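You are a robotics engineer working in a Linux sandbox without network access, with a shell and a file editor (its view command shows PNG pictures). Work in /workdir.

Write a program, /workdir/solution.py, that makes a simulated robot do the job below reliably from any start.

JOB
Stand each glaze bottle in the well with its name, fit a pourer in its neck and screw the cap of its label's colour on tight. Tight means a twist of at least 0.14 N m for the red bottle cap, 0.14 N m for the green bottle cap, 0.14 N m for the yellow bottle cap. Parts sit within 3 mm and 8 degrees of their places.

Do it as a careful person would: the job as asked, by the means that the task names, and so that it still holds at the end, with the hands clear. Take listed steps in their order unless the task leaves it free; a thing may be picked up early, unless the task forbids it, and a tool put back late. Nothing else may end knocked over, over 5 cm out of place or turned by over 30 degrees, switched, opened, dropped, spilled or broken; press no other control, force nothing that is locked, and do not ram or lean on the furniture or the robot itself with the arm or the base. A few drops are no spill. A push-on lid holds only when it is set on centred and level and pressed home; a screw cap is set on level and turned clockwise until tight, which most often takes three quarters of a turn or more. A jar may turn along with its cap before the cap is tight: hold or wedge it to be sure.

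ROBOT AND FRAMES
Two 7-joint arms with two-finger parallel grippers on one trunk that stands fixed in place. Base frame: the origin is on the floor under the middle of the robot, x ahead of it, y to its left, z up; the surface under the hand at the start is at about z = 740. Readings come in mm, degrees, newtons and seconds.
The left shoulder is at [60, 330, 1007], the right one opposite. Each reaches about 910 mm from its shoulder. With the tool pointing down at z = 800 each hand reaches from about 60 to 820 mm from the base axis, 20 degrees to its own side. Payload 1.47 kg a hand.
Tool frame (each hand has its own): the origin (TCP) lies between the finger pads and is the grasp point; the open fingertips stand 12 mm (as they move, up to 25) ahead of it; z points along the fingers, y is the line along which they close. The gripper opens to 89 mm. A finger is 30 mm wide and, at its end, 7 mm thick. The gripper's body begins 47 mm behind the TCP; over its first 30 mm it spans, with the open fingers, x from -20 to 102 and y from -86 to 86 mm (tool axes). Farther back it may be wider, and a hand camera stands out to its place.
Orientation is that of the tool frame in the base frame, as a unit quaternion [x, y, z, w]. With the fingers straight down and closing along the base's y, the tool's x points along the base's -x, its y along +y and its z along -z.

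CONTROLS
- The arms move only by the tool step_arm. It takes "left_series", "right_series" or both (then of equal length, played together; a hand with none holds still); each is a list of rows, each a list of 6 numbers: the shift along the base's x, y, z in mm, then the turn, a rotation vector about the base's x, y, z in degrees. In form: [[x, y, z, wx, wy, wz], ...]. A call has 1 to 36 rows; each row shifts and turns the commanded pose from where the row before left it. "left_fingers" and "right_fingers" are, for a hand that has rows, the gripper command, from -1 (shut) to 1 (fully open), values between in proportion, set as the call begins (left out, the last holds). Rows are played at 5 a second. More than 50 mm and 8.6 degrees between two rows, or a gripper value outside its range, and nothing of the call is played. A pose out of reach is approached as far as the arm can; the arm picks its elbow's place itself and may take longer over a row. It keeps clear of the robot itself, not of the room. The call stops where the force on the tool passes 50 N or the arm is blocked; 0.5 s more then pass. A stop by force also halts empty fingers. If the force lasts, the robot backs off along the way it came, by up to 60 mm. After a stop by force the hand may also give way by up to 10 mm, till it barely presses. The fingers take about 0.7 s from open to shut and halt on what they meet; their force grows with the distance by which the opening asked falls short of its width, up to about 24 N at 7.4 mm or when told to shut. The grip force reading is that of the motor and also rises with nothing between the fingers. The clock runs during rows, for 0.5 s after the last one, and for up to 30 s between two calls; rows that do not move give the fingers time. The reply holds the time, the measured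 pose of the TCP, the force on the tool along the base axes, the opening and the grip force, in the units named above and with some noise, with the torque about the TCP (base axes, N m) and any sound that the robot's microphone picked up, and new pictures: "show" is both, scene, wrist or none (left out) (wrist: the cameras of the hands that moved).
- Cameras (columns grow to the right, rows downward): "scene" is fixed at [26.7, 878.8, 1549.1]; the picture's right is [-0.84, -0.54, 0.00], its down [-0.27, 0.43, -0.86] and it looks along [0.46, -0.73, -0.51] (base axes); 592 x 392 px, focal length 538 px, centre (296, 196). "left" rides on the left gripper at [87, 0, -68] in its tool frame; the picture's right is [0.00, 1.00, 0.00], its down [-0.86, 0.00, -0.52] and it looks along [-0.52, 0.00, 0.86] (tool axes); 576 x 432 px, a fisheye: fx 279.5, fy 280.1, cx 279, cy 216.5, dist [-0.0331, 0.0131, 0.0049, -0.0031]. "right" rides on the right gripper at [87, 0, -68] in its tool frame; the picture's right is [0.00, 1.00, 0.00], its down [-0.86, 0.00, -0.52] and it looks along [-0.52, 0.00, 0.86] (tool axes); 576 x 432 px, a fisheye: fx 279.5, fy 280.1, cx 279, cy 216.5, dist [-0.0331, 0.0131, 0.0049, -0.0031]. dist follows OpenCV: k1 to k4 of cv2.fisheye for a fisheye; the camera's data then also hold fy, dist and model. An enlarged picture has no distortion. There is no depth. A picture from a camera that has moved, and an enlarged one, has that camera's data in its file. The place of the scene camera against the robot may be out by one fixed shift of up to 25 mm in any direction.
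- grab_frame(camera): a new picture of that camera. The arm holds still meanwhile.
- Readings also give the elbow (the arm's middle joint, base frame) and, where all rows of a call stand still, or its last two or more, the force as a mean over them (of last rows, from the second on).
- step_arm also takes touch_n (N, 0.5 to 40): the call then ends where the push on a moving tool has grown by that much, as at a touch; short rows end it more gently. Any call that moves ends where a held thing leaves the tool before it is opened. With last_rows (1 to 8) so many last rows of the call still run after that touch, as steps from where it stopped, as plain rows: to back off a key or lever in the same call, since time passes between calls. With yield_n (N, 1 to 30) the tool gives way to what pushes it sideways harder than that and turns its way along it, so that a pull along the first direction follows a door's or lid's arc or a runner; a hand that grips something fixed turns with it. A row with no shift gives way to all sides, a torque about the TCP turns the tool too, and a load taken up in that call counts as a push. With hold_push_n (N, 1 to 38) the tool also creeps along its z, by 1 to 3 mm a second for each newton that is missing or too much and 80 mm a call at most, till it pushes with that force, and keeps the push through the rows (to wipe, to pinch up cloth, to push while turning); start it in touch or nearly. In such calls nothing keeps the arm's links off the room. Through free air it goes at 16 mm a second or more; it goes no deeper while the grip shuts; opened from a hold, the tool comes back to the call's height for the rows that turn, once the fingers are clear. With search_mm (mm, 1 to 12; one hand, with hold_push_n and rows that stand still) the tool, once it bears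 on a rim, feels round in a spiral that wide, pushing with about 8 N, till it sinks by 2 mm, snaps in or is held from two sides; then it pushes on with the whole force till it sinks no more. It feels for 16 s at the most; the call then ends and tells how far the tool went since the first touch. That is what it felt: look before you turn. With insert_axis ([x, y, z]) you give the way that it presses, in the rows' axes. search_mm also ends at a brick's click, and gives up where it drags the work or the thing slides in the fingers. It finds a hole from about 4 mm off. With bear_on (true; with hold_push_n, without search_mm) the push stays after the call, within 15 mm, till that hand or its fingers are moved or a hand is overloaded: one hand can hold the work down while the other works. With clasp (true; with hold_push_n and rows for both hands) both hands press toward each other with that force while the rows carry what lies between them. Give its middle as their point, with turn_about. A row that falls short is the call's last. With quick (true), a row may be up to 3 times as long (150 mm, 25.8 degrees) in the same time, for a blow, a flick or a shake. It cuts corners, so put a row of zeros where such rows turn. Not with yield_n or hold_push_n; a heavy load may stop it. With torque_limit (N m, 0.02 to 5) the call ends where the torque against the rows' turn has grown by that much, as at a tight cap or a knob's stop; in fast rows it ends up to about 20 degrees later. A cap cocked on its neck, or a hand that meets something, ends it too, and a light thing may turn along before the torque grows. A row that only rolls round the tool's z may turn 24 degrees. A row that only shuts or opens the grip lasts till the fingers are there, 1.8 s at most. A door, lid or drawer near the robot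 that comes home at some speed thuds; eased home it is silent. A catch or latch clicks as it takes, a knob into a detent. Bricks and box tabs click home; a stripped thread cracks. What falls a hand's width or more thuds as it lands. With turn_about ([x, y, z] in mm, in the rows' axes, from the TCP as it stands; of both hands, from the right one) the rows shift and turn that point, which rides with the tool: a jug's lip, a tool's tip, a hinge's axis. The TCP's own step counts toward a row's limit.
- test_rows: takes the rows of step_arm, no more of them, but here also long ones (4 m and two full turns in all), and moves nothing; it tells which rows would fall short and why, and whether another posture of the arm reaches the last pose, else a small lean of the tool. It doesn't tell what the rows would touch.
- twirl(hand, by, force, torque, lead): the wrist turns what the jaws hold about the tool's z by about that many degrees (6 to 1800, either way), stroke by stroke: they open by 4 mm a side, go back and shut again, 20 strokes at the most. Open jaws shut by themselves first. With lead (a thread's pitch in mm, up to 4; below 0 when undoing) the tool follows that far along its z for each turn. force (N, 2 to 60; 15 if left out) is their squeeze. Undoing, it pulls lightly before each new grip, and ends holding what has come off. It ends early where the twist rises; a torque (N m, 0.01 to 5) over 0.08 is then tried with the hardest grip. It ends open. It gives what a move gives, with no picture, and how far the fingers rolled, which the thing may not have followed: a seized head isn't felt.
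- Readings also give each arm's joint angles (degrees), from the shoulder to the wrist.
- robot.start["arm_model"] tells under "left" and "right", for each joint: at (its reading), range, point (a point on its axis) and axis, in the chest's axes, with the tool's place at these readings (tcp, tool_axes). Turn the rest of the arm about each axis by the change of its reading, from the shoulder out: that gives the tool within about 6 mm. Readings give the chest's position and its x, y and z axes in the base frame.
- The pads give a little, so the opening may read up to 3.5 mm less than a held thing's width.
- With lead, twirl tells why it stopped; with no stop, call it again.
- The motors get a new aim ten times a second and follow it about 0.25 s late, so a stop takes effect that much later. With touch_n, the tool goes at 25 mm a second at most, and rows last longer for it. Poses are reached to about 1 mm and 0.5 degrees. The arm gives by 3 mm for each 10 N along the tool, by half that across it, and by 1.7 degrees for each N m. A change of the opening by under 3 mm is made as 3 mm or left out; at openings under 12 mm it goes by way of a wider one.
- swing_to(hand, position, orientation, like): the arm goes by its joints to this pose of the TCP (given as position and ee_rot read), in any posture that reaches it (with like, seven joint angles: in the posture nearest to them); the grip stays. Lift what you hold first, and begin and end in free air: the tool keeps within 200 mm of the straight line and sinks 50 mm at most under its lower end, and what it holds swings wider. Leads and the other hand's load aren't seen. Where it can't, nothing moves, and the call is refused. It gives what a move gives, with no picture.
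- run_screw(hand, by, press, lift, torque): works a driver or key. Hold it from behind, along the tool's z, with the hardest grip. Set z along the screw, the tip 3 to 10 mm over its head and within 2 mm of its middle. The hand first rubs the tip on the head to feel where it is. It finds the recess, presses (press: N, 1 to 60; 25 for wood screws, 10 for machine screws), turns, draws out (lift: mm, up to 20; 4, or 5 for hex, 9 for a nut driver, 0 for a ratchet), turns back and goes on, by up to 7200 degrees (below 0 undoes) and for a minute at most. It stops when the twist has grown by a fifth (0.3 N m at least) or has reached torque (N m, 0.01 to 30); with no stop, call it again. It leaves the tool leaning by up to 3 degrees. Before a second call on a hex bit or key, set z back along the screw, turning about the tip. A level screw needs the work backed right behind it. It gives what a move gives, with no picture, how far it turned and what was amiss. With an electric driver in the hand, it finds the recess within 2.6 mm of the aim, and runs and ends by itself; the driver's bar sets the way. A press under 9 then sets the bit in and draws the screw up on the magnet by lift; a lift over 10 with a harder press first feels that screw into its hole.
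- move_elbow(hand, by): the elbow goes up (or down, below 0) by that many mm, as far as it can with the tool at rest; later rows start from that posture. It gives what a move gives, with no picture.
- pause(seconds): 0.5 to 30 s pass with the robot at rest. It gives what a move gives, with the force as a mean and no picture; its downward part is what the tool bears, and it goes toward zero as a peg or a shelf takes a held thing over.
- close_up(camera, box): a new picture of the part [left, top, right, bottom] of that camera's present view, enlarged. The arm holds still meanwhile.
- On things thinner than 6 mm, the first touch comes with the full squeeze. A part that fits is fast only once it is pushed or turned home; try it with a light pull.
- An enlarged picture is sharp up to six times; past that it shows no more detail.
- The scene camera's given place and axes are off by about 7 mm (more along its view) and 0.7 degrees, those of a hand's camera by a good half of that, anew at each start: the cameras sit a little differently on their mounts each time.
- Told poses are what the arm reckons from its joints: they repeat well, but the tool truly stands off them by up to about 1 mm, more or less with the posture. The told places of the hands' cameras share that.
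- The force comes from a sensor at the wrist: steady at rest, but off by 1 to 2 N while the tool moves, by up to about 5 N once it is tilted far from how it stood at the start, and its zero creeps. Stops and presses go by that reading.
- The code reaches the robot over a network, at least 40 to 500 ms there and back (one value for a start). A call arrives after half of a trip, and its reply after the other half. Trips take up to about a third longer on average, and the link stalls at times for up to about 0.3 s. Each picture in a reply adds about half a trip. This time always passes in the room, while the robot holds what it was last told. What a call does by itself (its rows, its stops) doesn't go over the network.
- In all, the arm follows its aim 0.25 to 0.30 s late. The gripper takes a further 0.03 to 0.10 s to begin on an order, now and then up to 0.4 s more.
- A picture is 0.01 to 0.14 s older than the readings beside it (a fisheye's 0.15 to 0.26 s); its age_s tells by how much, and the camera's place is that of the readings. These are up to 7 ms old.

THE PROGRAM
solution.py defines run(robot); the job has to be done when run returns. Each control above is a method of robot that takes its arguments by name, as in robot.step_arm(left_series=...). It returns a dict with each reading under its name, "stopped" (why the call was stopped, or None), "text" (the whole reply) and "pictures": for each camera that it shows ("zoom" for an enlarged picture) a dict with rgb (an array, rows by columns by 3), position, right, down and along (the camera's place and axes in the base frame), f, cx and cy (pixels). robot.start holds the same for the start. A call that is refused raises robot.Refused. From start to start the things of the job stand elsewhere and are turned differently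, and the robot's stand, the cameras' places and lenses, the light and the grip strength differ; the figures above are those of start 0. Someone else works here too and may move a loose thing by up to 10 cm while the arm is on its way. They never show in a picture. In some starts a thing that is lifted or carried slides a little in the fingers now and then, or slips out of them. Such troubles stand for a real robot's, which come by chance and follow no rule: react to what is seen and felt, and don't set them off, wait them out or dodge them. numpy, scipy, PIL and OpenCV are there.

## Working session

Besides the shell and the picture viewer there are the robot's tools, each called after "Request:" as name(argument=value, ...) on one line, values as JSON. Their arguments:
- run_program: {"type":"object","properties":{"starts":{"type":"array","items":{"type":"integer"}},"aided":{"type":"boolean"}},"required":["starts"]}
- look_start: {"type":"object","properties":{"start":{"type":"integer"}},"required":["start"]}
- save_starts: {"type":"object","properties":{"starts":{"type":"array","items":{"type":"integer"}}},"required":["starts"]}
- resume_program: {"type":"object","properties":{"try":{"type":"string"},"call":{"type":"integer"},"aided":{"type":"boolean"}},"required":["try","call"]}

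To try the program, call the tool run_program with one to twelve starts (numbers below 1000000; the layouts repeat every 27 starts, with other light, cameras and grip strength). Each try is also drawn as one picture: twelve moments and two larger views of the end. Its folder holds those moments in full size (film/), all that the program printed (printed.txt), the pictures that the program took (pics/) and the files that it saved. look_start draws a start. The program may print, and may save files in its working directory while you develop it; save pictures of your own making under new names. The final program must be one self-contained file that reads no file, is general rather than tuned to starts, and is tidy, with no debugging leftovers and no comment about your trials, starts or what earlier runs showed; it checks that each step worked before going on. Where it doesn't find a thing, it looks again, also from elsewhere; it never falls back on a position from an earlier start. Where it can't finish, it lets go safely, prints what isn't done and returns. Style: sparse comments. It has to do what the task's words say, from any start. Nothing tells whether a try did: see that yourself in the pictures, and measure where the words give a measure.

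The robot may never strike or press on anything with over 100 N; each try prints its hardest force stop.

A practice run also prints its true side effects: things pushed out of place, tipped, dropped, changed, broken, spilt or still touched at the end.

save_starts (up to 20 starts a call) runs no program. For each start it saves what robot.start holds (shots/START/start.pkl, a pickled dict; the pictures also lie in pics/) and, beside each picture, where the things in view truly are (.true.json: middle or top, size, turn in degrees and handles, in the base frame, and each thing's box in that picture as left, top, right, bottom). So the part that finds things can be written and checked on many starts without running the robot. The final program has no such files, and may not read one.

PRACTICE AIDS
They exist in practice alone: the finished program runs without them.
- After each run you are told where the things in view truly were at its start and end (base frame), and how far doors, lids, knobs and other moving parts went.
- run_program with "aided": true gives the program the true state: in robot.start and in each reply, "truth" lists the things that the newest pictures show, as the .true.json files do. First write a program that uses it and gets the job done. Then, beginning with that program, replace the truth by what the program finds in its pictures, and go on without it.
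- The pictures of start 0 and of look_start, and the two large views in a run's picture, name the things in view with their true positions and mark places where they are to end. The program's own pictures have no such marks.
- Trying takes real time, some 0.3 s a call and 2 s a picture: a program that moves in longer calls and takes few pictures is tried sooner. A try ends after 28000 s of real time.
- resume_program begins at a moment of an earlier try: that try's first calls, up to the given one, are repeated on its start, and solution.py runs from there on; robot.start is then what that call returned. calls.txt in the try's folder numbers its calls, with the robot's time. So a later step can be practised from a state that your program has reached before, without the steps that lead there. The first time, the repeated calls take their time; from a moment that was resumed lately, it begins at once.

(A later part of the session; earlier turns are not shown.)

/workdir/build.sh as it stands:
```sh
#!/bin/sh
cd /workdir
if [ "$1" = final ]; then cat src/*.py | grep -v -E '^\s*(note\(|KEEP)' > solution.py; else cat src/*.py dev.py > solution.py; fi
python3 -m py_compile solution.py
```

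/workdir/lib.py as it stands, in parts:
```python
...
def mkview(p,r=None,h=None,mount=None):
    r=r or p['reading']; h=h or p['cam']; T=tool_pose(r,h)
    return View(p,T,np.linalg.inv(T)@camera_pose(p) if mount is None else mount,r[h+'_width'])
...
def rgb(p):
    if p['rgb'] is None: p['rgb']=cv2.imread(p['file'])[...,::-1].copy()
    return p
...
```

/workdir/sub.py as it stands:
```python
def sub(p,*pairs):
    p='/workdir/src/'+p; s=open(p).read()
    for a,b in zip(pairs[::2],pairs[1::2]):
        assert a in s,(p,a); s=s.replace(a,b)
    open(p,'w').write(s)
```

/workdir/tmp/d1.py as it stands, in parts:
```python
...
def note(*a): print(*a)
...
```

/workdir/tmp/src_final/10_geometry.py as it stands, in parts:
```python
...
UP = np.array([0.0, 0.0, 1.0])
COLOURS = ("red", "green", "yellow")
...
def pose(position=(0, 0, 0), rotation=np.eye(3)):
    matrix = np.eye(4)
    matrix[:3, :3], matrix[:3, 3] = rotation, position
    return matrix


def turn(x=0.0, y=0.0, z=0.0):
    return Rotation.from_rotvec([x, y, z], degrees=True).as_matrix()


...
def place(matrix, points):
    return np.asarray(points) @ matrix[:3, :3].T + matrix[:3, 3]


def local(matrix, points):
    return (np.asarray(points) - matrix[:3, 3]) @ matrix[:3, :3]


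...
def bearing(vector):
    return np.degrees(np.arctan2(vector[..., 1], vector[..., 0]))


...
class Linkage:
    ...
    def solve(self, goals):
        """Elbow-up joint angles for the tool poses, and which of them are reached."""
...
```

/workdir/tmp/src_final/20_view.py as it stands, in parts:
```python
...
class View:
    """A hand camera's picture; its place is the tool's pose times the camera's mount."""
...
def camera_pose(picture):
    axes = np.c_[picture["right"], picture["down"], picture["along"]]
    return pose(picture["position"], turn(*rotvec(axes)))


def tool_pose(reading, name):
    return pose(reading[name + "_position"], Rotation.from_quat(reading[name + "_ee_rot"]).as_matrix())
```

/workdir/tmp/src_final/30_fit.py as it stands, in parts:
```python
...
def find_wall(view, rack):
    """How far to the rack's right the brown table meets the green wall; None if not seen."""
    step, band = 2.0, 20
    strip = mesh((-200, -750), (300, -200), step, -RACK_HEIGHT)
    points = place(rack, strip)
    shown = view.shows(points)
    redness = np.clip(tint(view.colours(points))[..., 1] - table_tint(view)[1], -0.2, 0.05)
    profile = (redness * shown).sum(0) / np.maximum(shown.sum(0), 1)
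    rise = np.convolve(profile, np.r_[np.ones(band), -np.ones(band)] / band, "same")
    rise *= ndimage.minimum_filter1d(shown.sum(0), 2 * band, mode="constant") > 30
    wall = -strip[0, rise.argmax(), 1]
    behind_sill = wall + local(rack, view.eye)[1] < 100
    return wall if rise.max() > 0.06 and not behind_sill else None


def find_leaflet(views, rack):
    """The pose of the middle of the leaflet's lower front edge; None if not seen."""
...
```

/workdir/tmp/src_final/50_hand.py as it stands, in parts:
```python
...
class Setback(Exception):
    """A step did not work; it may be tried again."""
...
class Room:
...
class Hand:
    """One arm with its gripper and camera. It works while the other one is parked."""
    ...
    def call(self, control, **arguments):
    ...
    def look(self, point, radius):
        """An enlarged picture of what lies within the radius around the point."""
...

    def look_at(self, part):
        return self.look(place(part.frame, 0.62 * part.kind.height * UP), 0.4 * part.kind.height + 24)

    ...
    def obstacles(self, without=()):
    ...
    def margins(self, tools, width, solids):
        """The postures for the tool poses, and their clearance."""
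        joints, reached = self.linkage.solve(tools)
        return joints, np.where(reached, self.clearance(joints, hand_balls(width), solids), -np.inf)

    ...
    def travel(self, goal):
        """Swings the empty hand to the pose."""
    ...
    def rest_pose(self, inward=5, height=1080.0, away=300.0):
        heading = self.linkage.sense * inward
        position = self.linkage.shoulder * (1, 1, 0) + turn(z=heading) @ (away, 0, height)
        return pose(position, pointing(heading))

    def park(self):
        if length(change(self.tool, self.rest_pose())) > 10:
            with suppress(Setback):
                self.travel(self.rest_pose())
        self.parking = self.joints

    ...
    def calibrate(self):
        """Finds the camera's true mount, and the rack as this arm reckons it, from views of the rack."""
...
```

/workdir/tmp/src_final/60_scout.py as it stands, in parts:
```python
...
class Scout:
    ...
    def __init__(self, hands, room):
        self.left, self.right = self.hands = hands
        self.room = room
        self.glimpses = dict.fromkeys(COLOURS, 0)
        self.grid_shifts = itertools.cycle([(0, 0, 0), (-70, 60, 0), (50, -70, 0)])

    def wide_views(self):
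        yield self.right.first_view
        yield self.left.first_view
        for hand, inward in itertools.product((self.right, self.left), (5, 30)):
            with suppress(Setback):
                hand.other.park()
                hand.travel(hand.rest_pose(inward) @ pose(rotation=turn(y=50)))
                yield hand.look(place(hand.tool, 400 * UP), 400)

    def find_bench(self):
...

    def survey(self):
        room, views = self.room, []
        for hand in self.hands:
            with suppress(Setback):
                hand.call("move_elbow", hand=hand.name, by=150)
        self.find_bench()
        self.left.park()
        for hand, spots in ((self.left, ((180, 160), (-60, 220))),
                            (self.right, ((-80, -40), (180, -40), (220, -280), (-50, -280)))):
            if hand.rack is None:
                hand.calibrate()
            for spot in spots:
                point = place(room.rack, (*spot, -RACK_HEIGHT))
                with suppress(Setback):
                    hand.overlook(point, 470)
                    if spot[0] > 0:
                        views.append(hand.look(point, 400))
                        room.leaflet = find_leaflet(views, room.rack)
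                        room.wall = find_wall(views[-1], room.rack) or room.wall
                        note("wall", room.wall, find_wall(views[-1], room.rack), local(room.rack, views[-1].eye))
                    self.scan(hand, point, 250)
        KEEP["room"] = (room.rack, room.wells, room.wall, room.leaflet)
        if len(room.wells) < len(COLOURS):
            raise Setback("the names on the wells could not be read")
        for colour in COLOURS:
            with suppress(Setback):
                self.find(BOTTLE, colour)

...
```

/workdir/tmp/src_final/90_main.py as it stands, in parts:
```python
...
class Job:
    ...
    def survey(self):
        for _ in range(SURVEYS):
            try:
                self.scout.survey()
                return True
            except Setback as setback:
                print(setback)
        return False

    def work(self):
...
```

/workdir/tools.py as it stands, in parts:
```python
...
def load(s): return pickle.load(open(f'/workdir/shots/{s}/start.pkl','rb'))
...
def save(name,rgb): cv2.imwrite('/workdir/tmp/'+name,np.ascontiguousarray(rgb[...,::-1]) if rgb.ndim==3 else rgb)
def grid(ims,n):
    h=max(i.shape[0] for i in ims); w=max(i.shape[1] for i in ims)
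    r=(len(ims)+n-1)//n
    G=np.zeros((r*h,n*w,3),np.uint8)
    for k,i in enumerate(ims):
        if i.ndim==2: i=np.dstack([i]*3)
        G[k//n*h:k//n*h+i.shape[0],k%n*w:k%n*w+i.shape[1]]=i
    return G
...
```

View /workdir/runs/047_start27000/film.png

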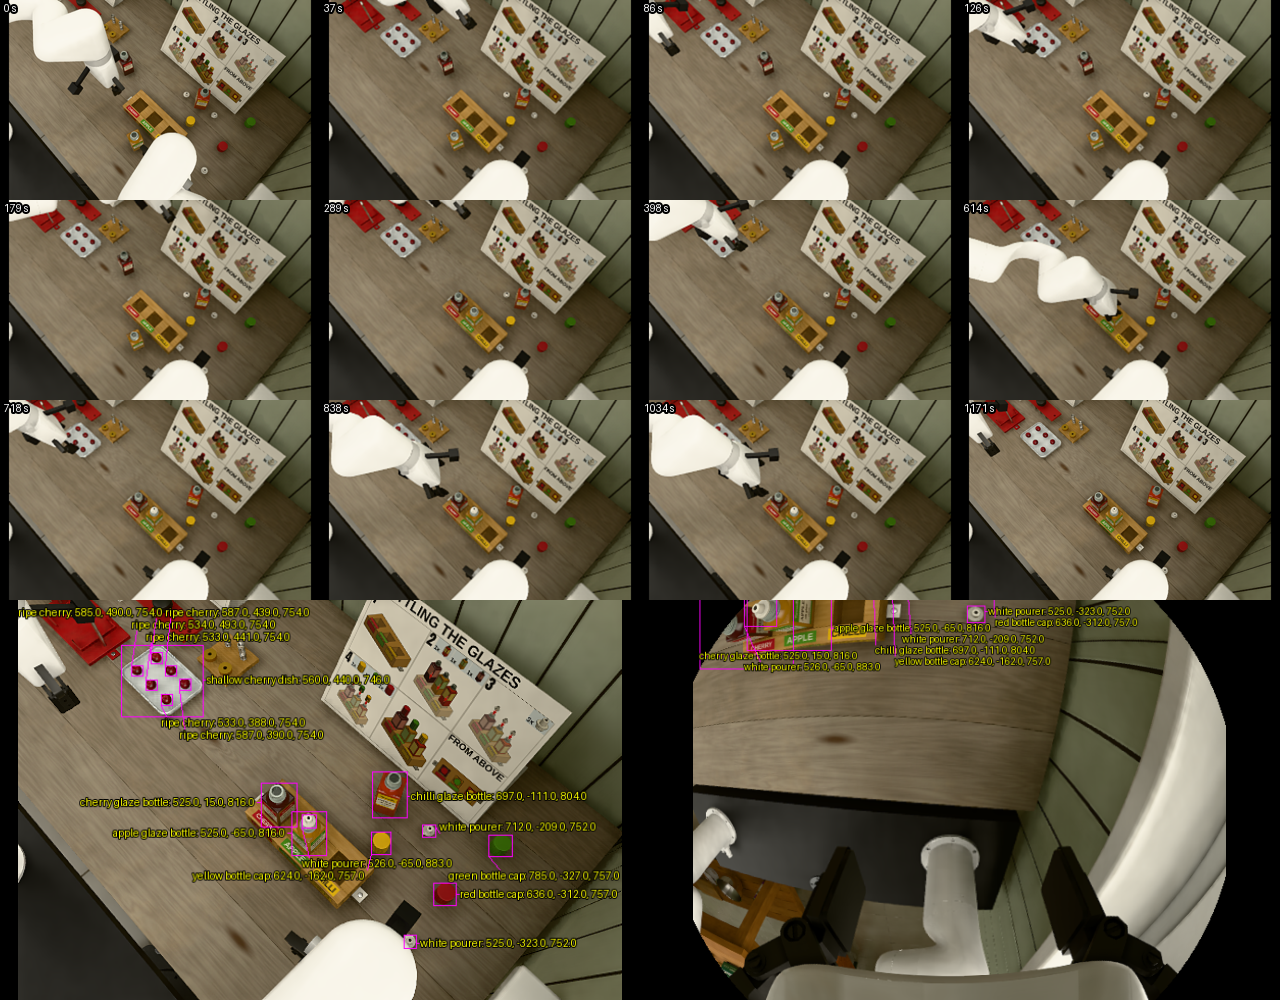

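Request:
save_starts(starts=[27000])

```text
shots/27000: start.pkl, pics/000_scene.true.json, pics/000_right.true.json, pics/000_left.true.json
```

```bash
cd /workdir && cat > tmp/d9.py <<'E'
import lib
from lib import *
import sys
def zoomview(f):
    d=json.load(open(f[:-4]+'.json')); d['rgb']=cv2.imread(f)[...,::-1].copy()
    S=load(0); M=np.linalg.inv(tool_pose(S,'left'))@camera_pose(S['pictures']['left'])
    return View(d,camera_pose(d)@np.linalg.inv(M),M)
if __name__=='__main__':
    rack=pose((525,-65,786)); S=load(27000)
    print([find_wall(mkview(S['pictures'][h],S,h),rack) for h in('right','left')])
    ims=[]
    for f in sorted(glob.glob('runs/047_start27000/pics/*_zoom.png'),key=lambda f:int(f.split('/')[-1].split('_')[0]))[:14]:
        v=zoomview(f); w=find_wall(v,rack); print(f[-12:],local(rack,v.eye).round(),v.focal[0],w)
        if w: ims.append(v.rgb.astype(np.uint8))
    save('a.png',grid(ims,2))
E
PYTHONPATH=.:$PYTHONPATH python3 tmp/d9.py
```

```text
[np.float64(422.0), np.float64(434.0)]
009_zoom.png [-81. -24. 227.] 391.9 None
013_zoom.png [  19. -106.  234.] 379.9 None
016_zoom.png [-13.  13. 267.] 471.3 None
020_zoom.png [102.   7. 243.] 402.6 None
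024_zoom.png [ 10.  86. 226.] 390.8 None
028_zoom.png [180. 156. 430.] 312.8 250.0
029_zoom.png [180. 156. 430.] 458.8 None
030_zoom.png [180. 156. 430.] 1457.5 None
031_zoom.png [180. 156. 430.] 1340.0 None
034_zoom.png [-61. 216. 430.] 459.8 None
035_zoom.png [-61. 216. 430.] 1278.0 None
037_zoom.png [-61. 216. 430.] 1158.4 None
038_zoom.png [-61. 216. 430.] 1114.9 None
043_zoom.png [ -1.  67. 360.] 370.9 None
```

View /workdir/tmp/a.png

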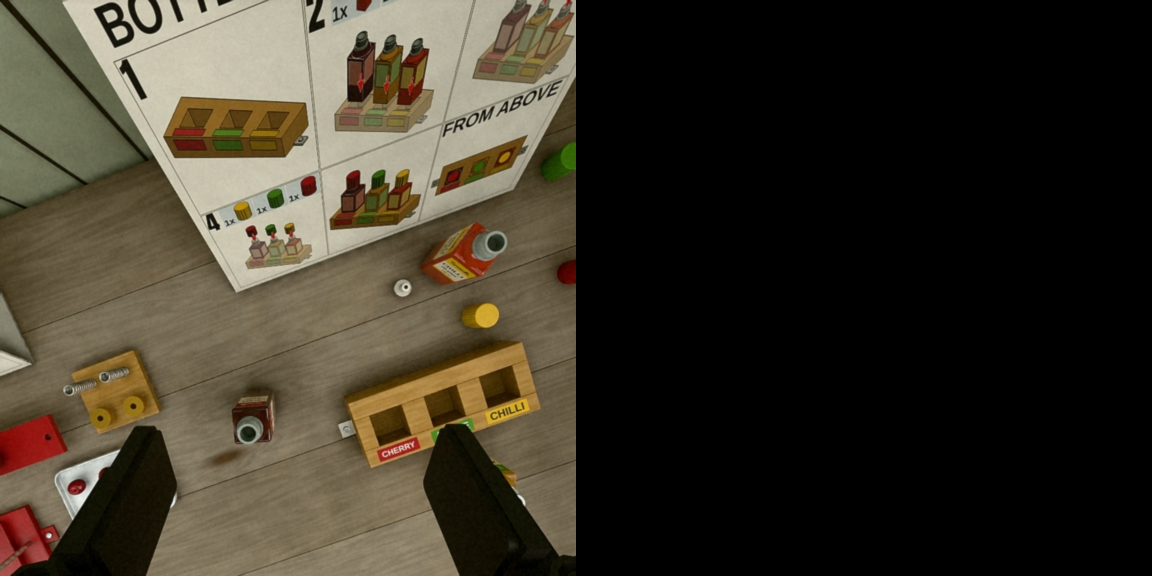

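```bash
cd /workdir && cat > tmp/p.py <<'E'
from sub import sub
sub('30_fit.py','''    profile = (redness * shown).sum(0) / np.maximum(shown.sum(0), 1)
''','''    profile = np.ma.median(np.ma.array(redness, mask=~shown), 0).filled(0)
''','''2 * band, mode="constant") > 30''','''2 * band, mode="constant") > 150 / step''')
sub('60_scout.py','''        self.glimpses = dict''','''        self.first_views = [hand.first_view for hand in hands]
        self.glimpses = dict''','''        yield self.right.first_view
        yield self.left.first_view
''','''        while self.first_views:
            yield self.first_views.pop()
''','''            if hand.rack is None:
                hand.calibrate()
''','''            hand.calibrate()
''','''                        room.wall = find_wall(views[-1], room.rack) or room.wall
                        note("wall", room.wall, find_wall(views[-1], room.rack), local(room.rack, views[-1].eye))
''','''                        self.refine_wall(views[-1])
''','''        if len(room.wells) < len(COLOURS):
''','''        if any(hand.rack is None for hand in self.hands):
            raise Setback("a hand could not look at the rack")
        if len(room.wells) < len(COLOURS):
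''','''    def survey(self):
''','''    def refine_wall(self, view):
        wall = find_wall(view, self.room.rack)
        note("wall", self.room.wall, wall)
        if wall and abs(wall - (self.room.wall or wall)) < 45:
            self.room.wall = wall

    def survey(self):
''')
sub('90_main.py','''                self.scout.survey()
                return True
            except Setback as setback:
                print(setback)
        return False
''','''                self.scout.survey()
                break
            except Setback as setback:
                print(setback)
        return len(self.room.wells) == len(COLOURS)
''')
E
PYTHONPATH=.:$PYTHONPATH python3 tmp/p.py; PYTHONPATH=.:$PYTHONPATH python3 tmp/d2.py | grep -E "None|^\[\[|^ \[" | cut -c1-110
cat > tmp/d10.py <<'E'
from d9 import *
import collections
O=pickle.load(open('tmp/starts.pkl','rb')); W=collections.defaultdict(list); LF=collections.defaultdict(list)
for run in sorted(glob.glob('runs/03[1-8]_*')+glob.glob('runs/04[5-7]_*')):
    n=int(run.split('start')[1].split('_')[0]); t=np.median([p['rack'][:2,3] for p in O if p['n']%27==n%27],0)
    rack=pose((round((t[0]-25)/50)*50+25,round((t[1]+15)/50)*50-15,786)); V=[]
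    for f in sorted(glob.glob(run+'/pics/*_zoom.json'),key=lambda f:int(f.split('/')[-1].split('_')[0]))[:34]:
        if json.load(open(f))['f']<470:
            v=zoomview(f[:-5]+'.png'); e=local(rack,v.eye)
            if e[2]>400:
                W[(v.focal[0]<330,int(e[0]>120),int(np.digitize(e[1],(-160,60))))].append((find_wall(v,rack) or np.nan,run))
                if v.focal[0]<330: V.append(v)
    l=find_leaflet(V,rack) if V else None
    LF[n%27].append(None if l is None else tuple(int(round(a)) for a in (*local(rack,l[:3,3])[:2],bearing(l[:3,0]))))
for k,w in sorted(W.items()):
    a=np.array([x[0] for x in w]); print(k,len(a),'none',np.isnan(a).sum(),np.nanpercentile(a,(0,5,50,95,100)) if (~np.isnan(a)).any() else '')
for k,l in sorted(LF.items()):
    a=np.array([x for x in l if x]); print(k,len(l),l.count(None),np.median(a,0),np.ptp(a,axis=0),end=' | ')
E
PYTHONPATH=.:tmp:$PYTHONPATH python3 tmp/d10.py
```

```text
[[408.  413.8 418.  426.  432. ]
 [392.  400.  416.  432.  446. ]] [ 3 13]
502 16 [None, 408] [0.9  0.99] R [ 292. -510. 1174.] rel [-280. -443.] L [ 440.  262. 1013.] yaw -0.4
1000 1 [None, 434] [0.71 1.  ] R [ 223. -574. 1068.] rel [-295. -412.] L [ 486.   80. 1041.] yaw -0.5
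1028 2 [None, 414] [0.2  0.96] R [ 252. -552. 1060.] rel [-325. -387.] L [ 369.  130. 1090.] yaw -0.4
(np.False_, 0, 0) 103 none 0 [414. 416. 422. 430. 432.]
(np.False_, 0, 1) 63 none 63 
(np.False_, 0, 2) 118 none 118 
(np.False_, 1, 0) 100 none 0 [410. 418. 424. 434. 434.]
(np.False_, 1, 1) 103 none 103 
(np.False_, 1, 2) 104 none 104 
(np.True_, 1, 0) 103 none 0 [410.  416.2 424.  432.  434. ]
(np.True_, 1, 1) 103 none 4 [406.  410.  418.  430.2 434. ]
(np.True_, 1, 2) 105 none 105 
0 6 0 [247.  10.   0.] [ 9 15  1] | 1 4 0 [244.  -33.5   2.5] [12  9  1] | 2 6 0 [202. -38.  -4.] [ 9 18  1] | 3 3 0 [250.  61.   1.] [6 9 1] | 4 4 0 [250.  31.   2.] [3 6 0] | 5 3 0 [211.  49. -12.] [ 6 18  0] | 6 4 0 [257.5   5.5   0. ] [9 6 0] | 7 5 0 [256.   4.   0.] [3 3 0] | 8 3 0 [259.  -2.   0.] [3 9 1] | 9 4 0 [250. -32.  -1.] [9 3 1] | 10 4 0 [220.   -6.5  -2. ] [9 9 0] | 11 4 0 [244.   7.   1.] [ 9 12  1] | 12 2 0 [256.   1.   0.] [6 6 0] | 13 3 0 [238. -29.   1.] [3 9 1] | 14 4 0 [ 220. -119.   -1.] [ 3 12  0] | 15 4 0 [239.5  19.    0. ] [6 6 1] | 16 4 0 [254.5   1.    0. ] [12 12  1] | 17 4 0 [226. -20.   0.] [3 3 0] | 18 6 0 [238.  67.  -5.] [ 9 21  0] | 19 4 0 [227.5 -27.5   4. ] [6 6 0] | 20 3 0 [256. 121.  -1.] [ 9 18  2] | 21 5 0 [250.   1.   1.] [6 6 0] | 22 4 0 [254.5   2.5   0. ] [3 6 1] | 23 3 0 [259.   1.   0.] [3 6 0] | 24 3 0 [241.  34.   0.] [6 3 0] | 25 3 0 [247.  22.   2.] [9 3 0] | 26 3 0 [253. -11.   0.] [3 3 1] | 
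```

```bash
cd /workdir && sed -i 's|> 150 / step|> 100 / step|' src/30_fit.py && PYTHONPATH=.:$PYTHONPATH python3 tmp/d2.py | grep -E "^\[\[|^ \[" | cut -c1-110; PYTHONPATH=.:tmp:$PYTHONPATH python3 tmp/d10.py | head -9
cat > tmp/e8.py <<'E'

def run(robot):
    job = Job(robot)
    if robot.start['right_position'][1] < -500:
        job.scout.first_views = []
    else:
        global find_wall
        real, calls = find_wall, []
        def find_wall(view, rack):
            calls.append(1)
            return 250.0 if len(calls) == 1 else real(view, rack)
    print(job.survey(), job.room.wall, job.room.rack[:3, 3], len(job.room.parts), [h.rack is not None for h in job.hands])
E
./exp.sh tmp/e8.py
```

```text
[[408.  413.8 418.  426.  432. ]
 [392.  400.  416.  432.  446. ]] [3 5]
(np.False_, 0, 0) 103 none 0 [414. 416. 422. 430. 432.]
(np.False_, 0, 1) 63 none 63 
(np.False_, 0, 2) 118 none 115 [386.  387.2 398.  407.  408. ]
(np.False_, 1, 0) 100 none 0 [418. 418. 424. 434. 434.]
(np.False_, 1, 1) 103 none 103 
(np.False_, 1, 2) 104 none 104 
(np.True_, 1, 0) 103 none 0 [416. 418. 424. 432. 434.]
(np.True_, 1, 1) 103 none 0 [406.  410.2 418.  429.8 434. ]
(np.True_, 1, 2) 105 none 105 
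```

Request:
run_program(starts=[1000,1028,502,27000], aided=true)

```text
start 1000: the program crashed; ended at 13 s after 8 calls; force stops 0; side effects: none; picture: runs/049_start1000/film.png
truly, at the start (base frame, mm): cherry glaze bottle middle [400.0, 39.0, 804.0], turned -38.0 degrees; white pourer middle [469.0, -361.0, 752.0], turned 20.0 degrees; apple glaze bottle middle [664.0, 18.0, 804.0], turned 105.0 degrees; white pourer middle [698.0, -164.0, 752.0], turned -43.0 degrees; chilli glaze bottle middle [561.0, 83.0, 804.0], turned 103.0 degrees; white pourer middle [618.0, -351.0, 752.0], turned -141.0 degrees; red bottle cap middle [685.0, -385.0, 757.0], turned 109.0 degrees; green bottle cap middle [543.0, -491.0, 757.0], turned -155.0 degrees; yellow bottle cap middle [612.0, -407.0, 757.0], turned -27.0 degrees; ripe cherry middle [533.0, 288.0, 754.0], turned -115.0 degrees; ripe cherry middle [587.0, 290.0, 754.0], turned 44.0 degrees; brass thumb nut middle [673.0, 252.0, 759.0], turned -90.0 degrees; ripe cherry middle [533.0, 341.0, 754.0], turned 178.0 degrees; coil spring middle [725.0, 252.0, 777.0], turned -90.0 degrees; ripe cherry middle [587.0, 339.0, 754.0], turned -23.0 degrees; shallow cherry dish middle [560.0, 340.0, 746.0], turned -90.0 degrees
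truly, at the end (base frame, mm): cherry glaze bottle middle [400.0, 39.0, 804.0], turned -38.0 degrees; white pourer middle [469.0, -361.0, 752.0], turned 20.0 degrees; apple glaze bottle middle [664.0, 18.0, 804.0], turned 105.0 degrees; white pourer middle [698.0, -164.0, 752.0], turned -43.0 degrees; chilli glaze bottle middle [561.0, 83.0, 804.0], turned 103.0 degrees; white pourer middle [618.0, -351.0, 752.0], turned -141.0 degrees; red bottle cap middle [685.0, -385.0, 757.0], turned 109.0 degrees; green bottle cap middle [543.0, -491.0, 757.0], turned -155.0 degrees; yellow bottle cap middle [612.0, -407.0, 757.0], turned -27.0 degrees; ripe cherry middle [533.0, 288.0, 754.0], turned -115.0 degrees; ripe cherry middle [533.0, 341.0, 754.0], turned 178.0 degrees; ripe cherry middle [534.0, 393.0, 754.0], turned 111.0 degrees; shallow cherry dish middle [560.0, 340.0, 746.0], turned -90.0 degrees; ripe cherry middle [587.0, 290.0, 754.0], turned 44.0 degrees; ripe cherry middle [587.0, 339.0, 754.0], turned -23.0 degrees; ripe cherry middle [586.0, 390.0, 754.0], turned -90.0 degrees
the rack is not in sight
the rack is not in sight
the rack is not in sight
Traceback (most recent call last):
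  File "solution.py", line 1728, in run
    try: _run(REC)
         ~~~~^^^^^
  File "solution.py", line 1694, in run
    print(job.survey(), job.room.wall, job.room.rack[:3, 3], len(job.room.parts), [h.rack is not None for h in job.hands])
                                       ~~~~~~~~~~~~~^^^^^^^
TypeError: 'NoneType' object is not subscriptable

start 1028: the program crashed; ended at 14 s after 8 calls; force stops 0; side effects: none; picture: runs/049_start1028/film.png
truly, at the start (base frame, mm): cherry glaze bottle middle [779.0, 61.0, 804.0], turned -122.0 degrees; white pourer middle [795.0, -503.0, 752.0], turned 20.0 degrees; apple glaze bottle middle [621.0, 26.0, 804.0], turned -85.0 degrees; white pourer middle [748.0, -481.0, 752.0], turned -135.0 degrees; chilli glaze bottle middle [631.0, 117.0, 804.0], turned 63.0 degrees; white pourer middle [726.0, -167.0, 752.0], turned 150.0 degrees; red bottle cap middle [614.0, -368.0, 757.0], turned 106.0 degrees; green bottle cap middle [694.0, -355.0, 757.0], turned 89.0 degrees; yellow bottle cap middle [652.0, -95.0, 757.0], turned 88.0 degrees; ripe cherry middle [583.0, 288.0, 754.0], turned -115.0 degrees; ripe cherry middle [583.0, 341.0, 754.0], turned 178.0 degrees
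truly, at the end (base frame, mm): cherry glaze bottle middle [779.0, 61.0, 804.0], turned -122.0 degrees; white pourer middle [795.0, -503.0, 752.0], turned 20.0 degrees; apple glaze bottle middle [621.0, 26.0, 804.0], turned -85.0 degrees; white pourer middle [748.0, -481.0, 752.0], turned -135.0 degrees; chilli glaze bottle middle [631.0, 117.0, 804.0], turned 63.0 degrees; white pourer middle [726.0, -167.0, 752.0], turned 150.0 degrees; red bottle cap middle [614.0, -368.0, 757.0], turned 106.0 degrees; green bottle cap middle [694.0, -355.0, 757.0], turned 89.0 degrees; yellow bottle cap middle [652.0, -95.0, 757.0], turned 88.0 degrees; ripe cherry middle [583.0, 288.0, 754.0], turned -115.0 degrees; ripe cherry middle [583.0, 341.0, 754.0], turned 178.0 degrees; ripe cherry middle [584.0, 393.0, 754.0], turned 111.0 degrees; shallow cherry dish middle [610.0, 340.0, 746.0], turned -90.0 degrees; ripe cherry middle [637.0, 290.0, 754.0], turned 44.0 degrees; ripe cherry middle [637.0, 339.0, 754.0], turned -23.0 degrees; ripe cherry middle [636.0, 390.0, 754.0], turned -90.0 degrees
the rack is not in sight
the rack is not in sight
the rack is not in sight
Traceback (most recent call last):
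  File "solution.py", line 1728, in run
    try: _run(REC)
         ~~~~^^^^^
  File "solution.py", line 1694, in run
    print(job.survey(), job.room.wall, job.room.rack[:3, 3], len(job.room.parts), [h.rack is not None for h in job.hands])
                                       ~~~~~~~~~~~~~^^^^^^^
TypeError: 'NoneType' object is not subscriptable

start 502: the program crashed; ended at 14 s after 8 calls; force stops 0; side effects: none; picture: runs/049_start502/film.png
truly, at the start (base frame, mm): cherry glaze bottle middle [744.0, 220.0, 804.0], turned 147.0 degrees; white pourer middle [678.0, -316.0, 752.0], turned -31.0 degrees; apple glaze bottle middle [647.0, 185.0, 804.0], turned 65.0 degrees; white pourer middle [678.0, -85.0, 752.0], turned -128.0 degrees; chilli glaze bottle middle [567.0, 220.0, 804.0], turned 67.0 degrees; white pourer middle [773.0, -208.0, 752.0], turned -21.0 degrees; red bottle cap middle [749.0, 31.0, 757.0], turned -138.0 degrees; green bottle cap middle [637.0, -415.0, 757.0], turned 101.0 degrees; yellow bottle cap middle [700.0, -230.0, 757.0], turned -133.0 degrees; ripe cherry middle [583.0, 388.0, 754.0], turned -115.0 degrees; ripe cherry middle [583.0, 441.0, 754.0], turned 178.0 degrees; ripe cherry middle [637.0, 390.0, 754.0], turned 44.0 degrees; shallow cherry dish middle [610.0, 440.0, 746.0], turned -90.0 degrees; ripe cherry middle [637.0, 439.0, 754.0], turned -23.0 degrees; ripe cherry middle [584.0, 493.0, 754.0], turned 111.0 degrees; brass thumb nut middle [723.0, 352.0, 759.0], turned -90.0 degrees
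truly, at the end (base frame, mm): cherry glaze bottle middle [744.0, 220.0, 804.0], turned 147.0 degrees; white pourer middle [678.0, -316.0, 752.0], turned -31.0 degrees; apple glaze bottle middle [647.0, 185.0, 804.0], turned 65.0 degrees; white pourer middle [678.0, -85.0, 752.0], turned -128.0 degrees; chilli glaze bottle middle [567.0, 220.0, 804.0], turned 67.0 degrees; white pourer middle [773.0, -208.0, 752.0], turned -21.0 degrees; red bottle cap middle [749.0, 31.0, 757.0], turned -138.0 degrees; green bottle cap middle [637.0, -415.0, 757.0], turned 101.0 degrees; yellow bottle cap middle [700.0, -230.0, 757.0], turned -133.0 degrees; ripe cherry middle [583.0, 388.0, 754.0], turned -115.0 degrees; ripe cherry middle [583.0, 441.0, 754.0], turned 178.0 degrees; ripe cherry middle [637.0, 390.0, 754.0], turned 44.0 degrees; ripe cherry middle [584.0, 493.0, 754.0], turned 111.0 degrees; shallow cherry dish middle [610.0, 440.0, 746.0], turned -90.0 degrees; ripe cherry middle [637.0, 439.0, 754.0], turned -23.0 degrees
the rack is not in sight
the rack is not in sight
the rack is not in sight
Traceback (most recent call last):
  File "solution.py", line 1728, in run
    try: _run(REC)
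         ~~~~^^^^^
  File "solution.py", line 1694, in run
    print(job.survey(), job.room.wall, job.room.rack[:3, 3], len(job.room.parts), [h.rack is not None for h in job.hands])
                                       ~~~~~~~~~~~~~^^^^^^^
TypeError: 'NoneType' object is not subscriptable

start 27000: the program ran to its end; ended at 117 s after 97 calls; force stops 0; side effects: none; picture: runs/049_start27000/film.png
truly, at the start (base frame, mm): cherry glaze bottle middle [606.0, 185.0, 804.0], turned -16.0 degrees; white pourer middle [699.0, -72.0, 752.0], turned -61.0 degrees; apple glaze bottle middle [419.0, -77.0, 804.0], turned 162.0 degrees; white pourer middle [712.0, -209.0, 752.0], turned -163.0 degrees; chilli glaze bottle middle [712.0, -137.0, 804.0], turned -55.0 degrees; white pourer middle [525.0, -323.0, 752.0], turned 59.0 degrees; red bottle cap middle [636.0, -312.0, 757.0], turned -153.0 degrees; green bottle cap middle [785.0, -327.0, 757.0], turned 59.0 degrees; yellow bottle cap middle [624.0, -162.0, 757.0], turned 22.0 degrees; ripe cherry middle [533.0, 388.0, 754.0], turned -115.0 degrees; ripe cherry middle [587.0, 390.0, 754.0], turned 44.0 degrees; brass thumb nut middle [673.0, 352.0, 759.0], turned -90.0 degrees
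truly, at the end (base frame, mm): cherry glaze bottle middle [606.0, 185.0, 804.0], turned -16.0 degrees; white pourer middle [699.0, -72.0, 752.0], turned -61.0 degrees; apple glaze bottle middle [419.0, -77.0, 804.0], turned 162.0 degrees; white pourer middle [712.0, -209.0, 752.0], turned -163.0 degrees; chilli glaze bottle middle [712.0, -137.0, 804.0], turned -55.0 degrees; white pourer middle [525.0, -323.0, 752.0], turned 59.0 degrees; red bottle cap middle [636.0, -312.0, 757.0], turned -153.0 degrees; green bottle cap middle [785.0, -327.0, 757.0], turned 59.0 degrees; yellow bottle cap middle [624.0, -162.0, 757.0], turned 22.0 degrees; ripe cherry middle [533.0, 388.0, 754.0], turned -115.0 degrees; ripe cherry middle [533.0, 441.0, 754.0], turned 178.0 degrees; ripe cherry middle [587.0, 390.0, 754.0], turned 44.0 degrees; ripe cherry middle [534.0, 493.0, 754.0], turned 111.0 degrees; shallow cherry dish middle [560.0, 440.0, 746.0], turned -90.0 degrees; ripe cherry middle [587.0, 439.0, 754.0], turned -23.0 degrees; ripe cherry middle [585.0, 490.0, 754.0], turned -90.0 degrees
a hand could not look at the rack
True 424.0 [524.95 -64.98 786.  ] 9 [True, True]
```

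```bash
cd /workdir && cat > tmp/p.py <<'E'
from sub import sub
sub('60_scout.py','''        for hand, inward in itertools.product((self.right, self.left), (5, 30)):
            with suppress(Setback):
                hand.other.park()
                hand.travel(hand.rest_pose(inward) @ pose(rotation=turn(y=50)))
                yield hand.look(place(hand.tool, 400 * UP), 400)
''','''        self.right.park()
        for hand, inward in itertools.product((self.right, self.left), (15, 35)):
            with suppress(Setback):
                hand.other.park()
                hand.travel(hand.rest_pose(inward, away=430) @ pose(rotation=turn(y=35)))
                yield hand.look_around()
''')
sub('50_hand.py','''    def look_at(self, part):
''','''    def look_around(self):
        self.call("pause", seconds=0.5)
        return View(self.robot.grab_frame(camera=self.name)["pictures"][self.name], self.tool, self.mount, self.width)

    def look_at(self, part):
''')
E
PYTHONPATH=.:$PYTHONPATH python3 tmp/p.py; cat > tmp/d11.py <<'E'
import lib
from lib import *
lib.note=lambda *a:None
class R: pass
r=R(); r.start=load(1000); room=Room(); L,Rr=hands=[Hand(r,n,room) for n in ('left','right')]; L.other,Rr.other=Rr,L
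for h in hands: h.parking=h.linkage.solve([h.rest_pose()])[0][0]
for h in hands:
    print(h.name,'old',h.margins([h.rest_pose(i)@pose(rotation=turn(y=50)) for i in(5,30)],89,h.obstacles())[1],'new',h.margins([h.rest_pose(i,away=430)@pose(rotation=turn(y=35)) for i in(15,35)],89,h.obstacles()))
E
PYTHONPATH=.:$PYTHONPATH python3 tmp/d11.py; cat > tmp/e8.py <<'E'

def run(robot):
    job = Job(robot)
    job.scout.first_views = []
    print(job.survey(), job.room.wall, job.room.rack is not None and job.room.rack[:3, 3], len(job.room.parts), [h.rack is not None for h in job.hands])
E
./exp.sh tmp/e8.py
```

```text
left old [-inf -inf] new (array([[ 15.02, -34.51,  -0.  , 143.73,   0.  ,  35.78,  -0.01],
       [ 35.02, -34.51,  -0.  , 143.73,   0.  ,  35.78,  -0.01]]), array([28.02, 28.02]))
right old [-inf -inf] new (array([[ 30.18, -35.44, -13.32, 143.38, -14.66,  36.87,  10.9 ],
       [ 50.18, -35.44, -13.32, 143.38, -14.66,  36.87,  10.9 ]]), array([28.02, 28.02]))
```

Request:
run_program(starts=[1000,502,1021], aided=true)

```text
start 1000: the program ran to its end; ended at 90 s after 70 calls; force stops 0; side effects: none; picture: runs/050_start1000/film.png
truly, at the start (base frame, mm): cherry glaze bottle middle [400.0, 39.0, 804.0], turned -38.0 degrees; white pourer middle [469.0, -361.0, 752.0], turned 20.0 degrees; apple glaze bottle middle [664.0, 18.0, 804.0], turned 105.0 degrees; white pourer middle [698.0, -164.0, 752.0], turned -43.0 degrees; chilli glaze bottle middle [561.0, 83.0, 804.0], turned 103.0 degrees; white pourer middle [618.0, -351.0, 752.0], turned -141.0 degrees; red bottle cap middle [685.0, -385.0, 757.0], turned 109.0 degrees; green bottle cap middle [543.0, -491.0, 757.0], turned -155.0 degrees; yellow bottle cap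 middle [612.0, -407.0, 757.0], turned -27.0 degrees; ripe cherry middle [533.0, 288.0, 754.0], turned -115.0 degrees; ripe cherry middle [587.0, 290.0, 754.0], turned 44.0 degrees; brass thumb nut middle [673.0, 252.0, 759.0], turned -90.0 degrees; ripe cherry middle [533.0, 341.0, 754.0], turned 178.0 degrees; coil spring middle [725.0, 252.0, 777.0], turned -90.0 degrees; ripe cherry middle [587.0, 339.0, 754.0], turned -23.0 degrees; shallow cherry dish middle [560.0, 340.0, 746.0], turned -90.0 degrees
truly, at the end (base frame, mm): cherry glaze bottle middle [400.0, 39.0, 804.0], turned -38.0 degrees; white pourer middle [469.0, -361.0, 752.0], turned 20.0 degrees; apple glaze bottle middle [664.0, 18.0, 804.0], turned 105.0 degrees; white pourer middle [698.0, -164.0, 752.0], turned -43.0 degrees; chilli glaze bottle middle [561.0, 83.0, 804.0], turned 103.0 degrees; white pourer middle [618.0, -351.0, 752.0], turned -141.0 degrees; red bottle cap middle [685.0, -385.0, 757.0], turned 109.0 degrees; green bottle cap middle [543.0, -491.0, 757.0], turned -155.0 degrees; yellow bottle cap middle [612.0, -407.0, 757.0], turned -27.0 degrees; ripe cherry middle [533.0, 288.0, 754.0], turned -115.0 degrees; ripe cherry middle [533.0, 341.0, 754.0], turned 178.0 degrees; ripe cherry middle [534.0, 393.0, 754.0], turned 111.0 degrees; shallow cherry dish middle [560.0, 340.0, 746.0], turned -90.0 degrees; ripe cherry middle [587.0, 290.0, 754.0], turned 44.0 degrees; ripe cherry middle [587.0, 339.0, 754.0], turned -23.0 degrees; ripe cherry middle [586.0, 390.0, 754.0], turned -90.0 degrees
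True 424.0 [ 524.92 -165.25  786.  ] 9 [True, True]

start 502: the program ran to its end; ended at 96 s after 71 calls; force stops 0; side effects: none; picture: runs/050_start502/film.png
truly, at the start (base frame, mm): cherry glaze bottle middle [744.0, 220.0, 804.0], turned 147.0 degrees; white pourer middle [678.0, -316.0, 752.0], turned -31.0 degrees; apple glaze bottle middle [647.0, 185.0, 804.0], turned 65.0 degrees; white pourer middle [678.0, -85.0, 752.0], turned -128.0 degrees; chilli glaze bottle middle [567.0, 220.0, 804.0], turned 67.0 degrees; white pourer middle [773.0, -208.0, 752.0], turned -21.0 degrees; red bottle cap middle [749.0, 31.0, 757.0], turned -138.0 degrees; green bottle cap middle [637.0, -415.0, 757.0], turned 101.0 degrees; yellow bottle cap middle [700.0, -230.0, 757.0], turned -133.0 degrees; ripe cherry middle [583.0, 388.0, 754.0], turned -115.0 degrees; ripe cherry middle [583.0, 441.0, 754.0], turned 178.0 degrees; ripe cherry middle [637.0, 390.0, 754.0], turned 44.0 degrees; shallow cherry dish middle [610.0, 440.0, 746.0], turned -90.0 degrees; ripe cherry middle [637.0, 439.0, 754.0], turned -23.0 degrees; ripe cherry middle [584.0, 493.0, 754.0], turned 111.0 degrees; brass thumb nut middle [723.0, 352.0, 759.0], turned -90.0 degrees
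truly, at the end (base frame, mm): cherry glaze bottle middle [744.0, 220.0, 804.0], turned 147.0 degrees; white pourer middle [678.0, -316.0, 752.0], turned -31.0 degrees; apple glaze bottle middle [647.0, 185.0, 804.0], turned 65.0 degrees; white pourer middle [678.0, -85.0, 752.0], turned -128.0 degrees; chilli glaze bottle middle [567.0, 220.0, 804.0], turned 67.0 degrees; white pourer middle [773.0, -208.0, 752.0], turned -21.0 degrees; red bottle cap middle [749.0, 31.0, 757.0], turned -138.0 degrees; green bottle cap middle [637.0, -415.0, 757.0], turned 101.0 degrees; yellow bottle cap middle [700.0, -230.0, 757.0], turned -133.0 degrees; ripe cherry middle [583.0, 388.0, 754.0], turned -115.0 degrees; ripe cherry middle [583.0, 441.0, 754.0], turned 178.0 degrees; ripe cherry middle [637.0, 390.0, 754.0], turned 44.0 degrees; ripe cherry middle [584.0, 493.0, 754.0], turned 111.0 degrees; shallow cherry dish middle [610.0, 440.0, 746.0], turned -90.0 degrees; ripe cherry middle [637.0, 439.0, 754.0], turned -23.0 degrees
True 424.0 [573.49 -65.2  786.  ] 9 [True, True]

start 1021: the program ran to its end; ended at 99 s after 70 calls; force stops 0; side effects: none; picture: runs/050_start1021/film.png
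truly, at the start (base frame, mm): cherry glaze bottle middle [563.0, -74.0, 804.0], turned -71.0 degrees; white pourer middle [586.0, -277.0, 752.0], turned 1.0 degrees; apple glaze bottle middle [727.0, -354.0, 804.0], turned -179.0 degrees; white pourer middle [806.0, -155.0, 752.0], turned 62.0 degrees; chilli glaze bottle middle [720.0, 147.0, 804.0], turned -16.0 degrees; white pourer middle [769.0, -296.0, 752.0], turned 54.0 degrees; red bottle cap middle [570.0, -368.0, 757.0], turned -118.0 degrees; green bottle cap middle [850.0, -375.0, 757.0], turned -35.0 degrees; yellow bottle cap middle [639.0, -467.0, 757.0], turned -10.0 degrees; ripe cherry middle [683.0, 288.0, 754.0], turned -115.0 degrees; ripe cherry middle [683.0, 341.0, 754.0], turned 178.0 degrees; ripe cherry middle [737.0, 290.0, 754.0], turned 44.0 degrees
truly, at the end (base frame, mm): cherry glaze bottle middle [563.0, -74.0, 804.0], turned -71.0 degrees; white pourer middle [586.0, -277.0, 752.0], turned 1.0 degrees; apple glaze bottle middle [727.0, -354.0, 804.0], turned -179.0 degrees; white pourer middle [806.0, -155.0, 752.0], turned 62.0 degrees; chilli glaze bottle middle [720.0, 147.0, 804.0], turned -16.0 degrees; white pourer middle [769.0, -296.0, 752.0], turned 54.0 degrees; red bottle cap middle [570.0, -368.0, 757.0], turned -118.0 degrees; green bottle cap middle [850.0, -375.0, 757.0], turned -35.0 degrees; yellow bottle cap middle [639.0, -467.0, 757.0], turned -10.0 degrees
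True 424.0 [ 675.03 -165.02  786.  ] 9 [True, True]
```

```bash
cd /workdir && ./build.sh final && wc -l solution.py && awk 'length>120' solution.py | head; grep -nE "note\(|KEEP|REC\b|open\(|pickle" solution.py | head; python3 -m py_compile solution.py && echo ok
```

```text
1667 solution.py
ok
```

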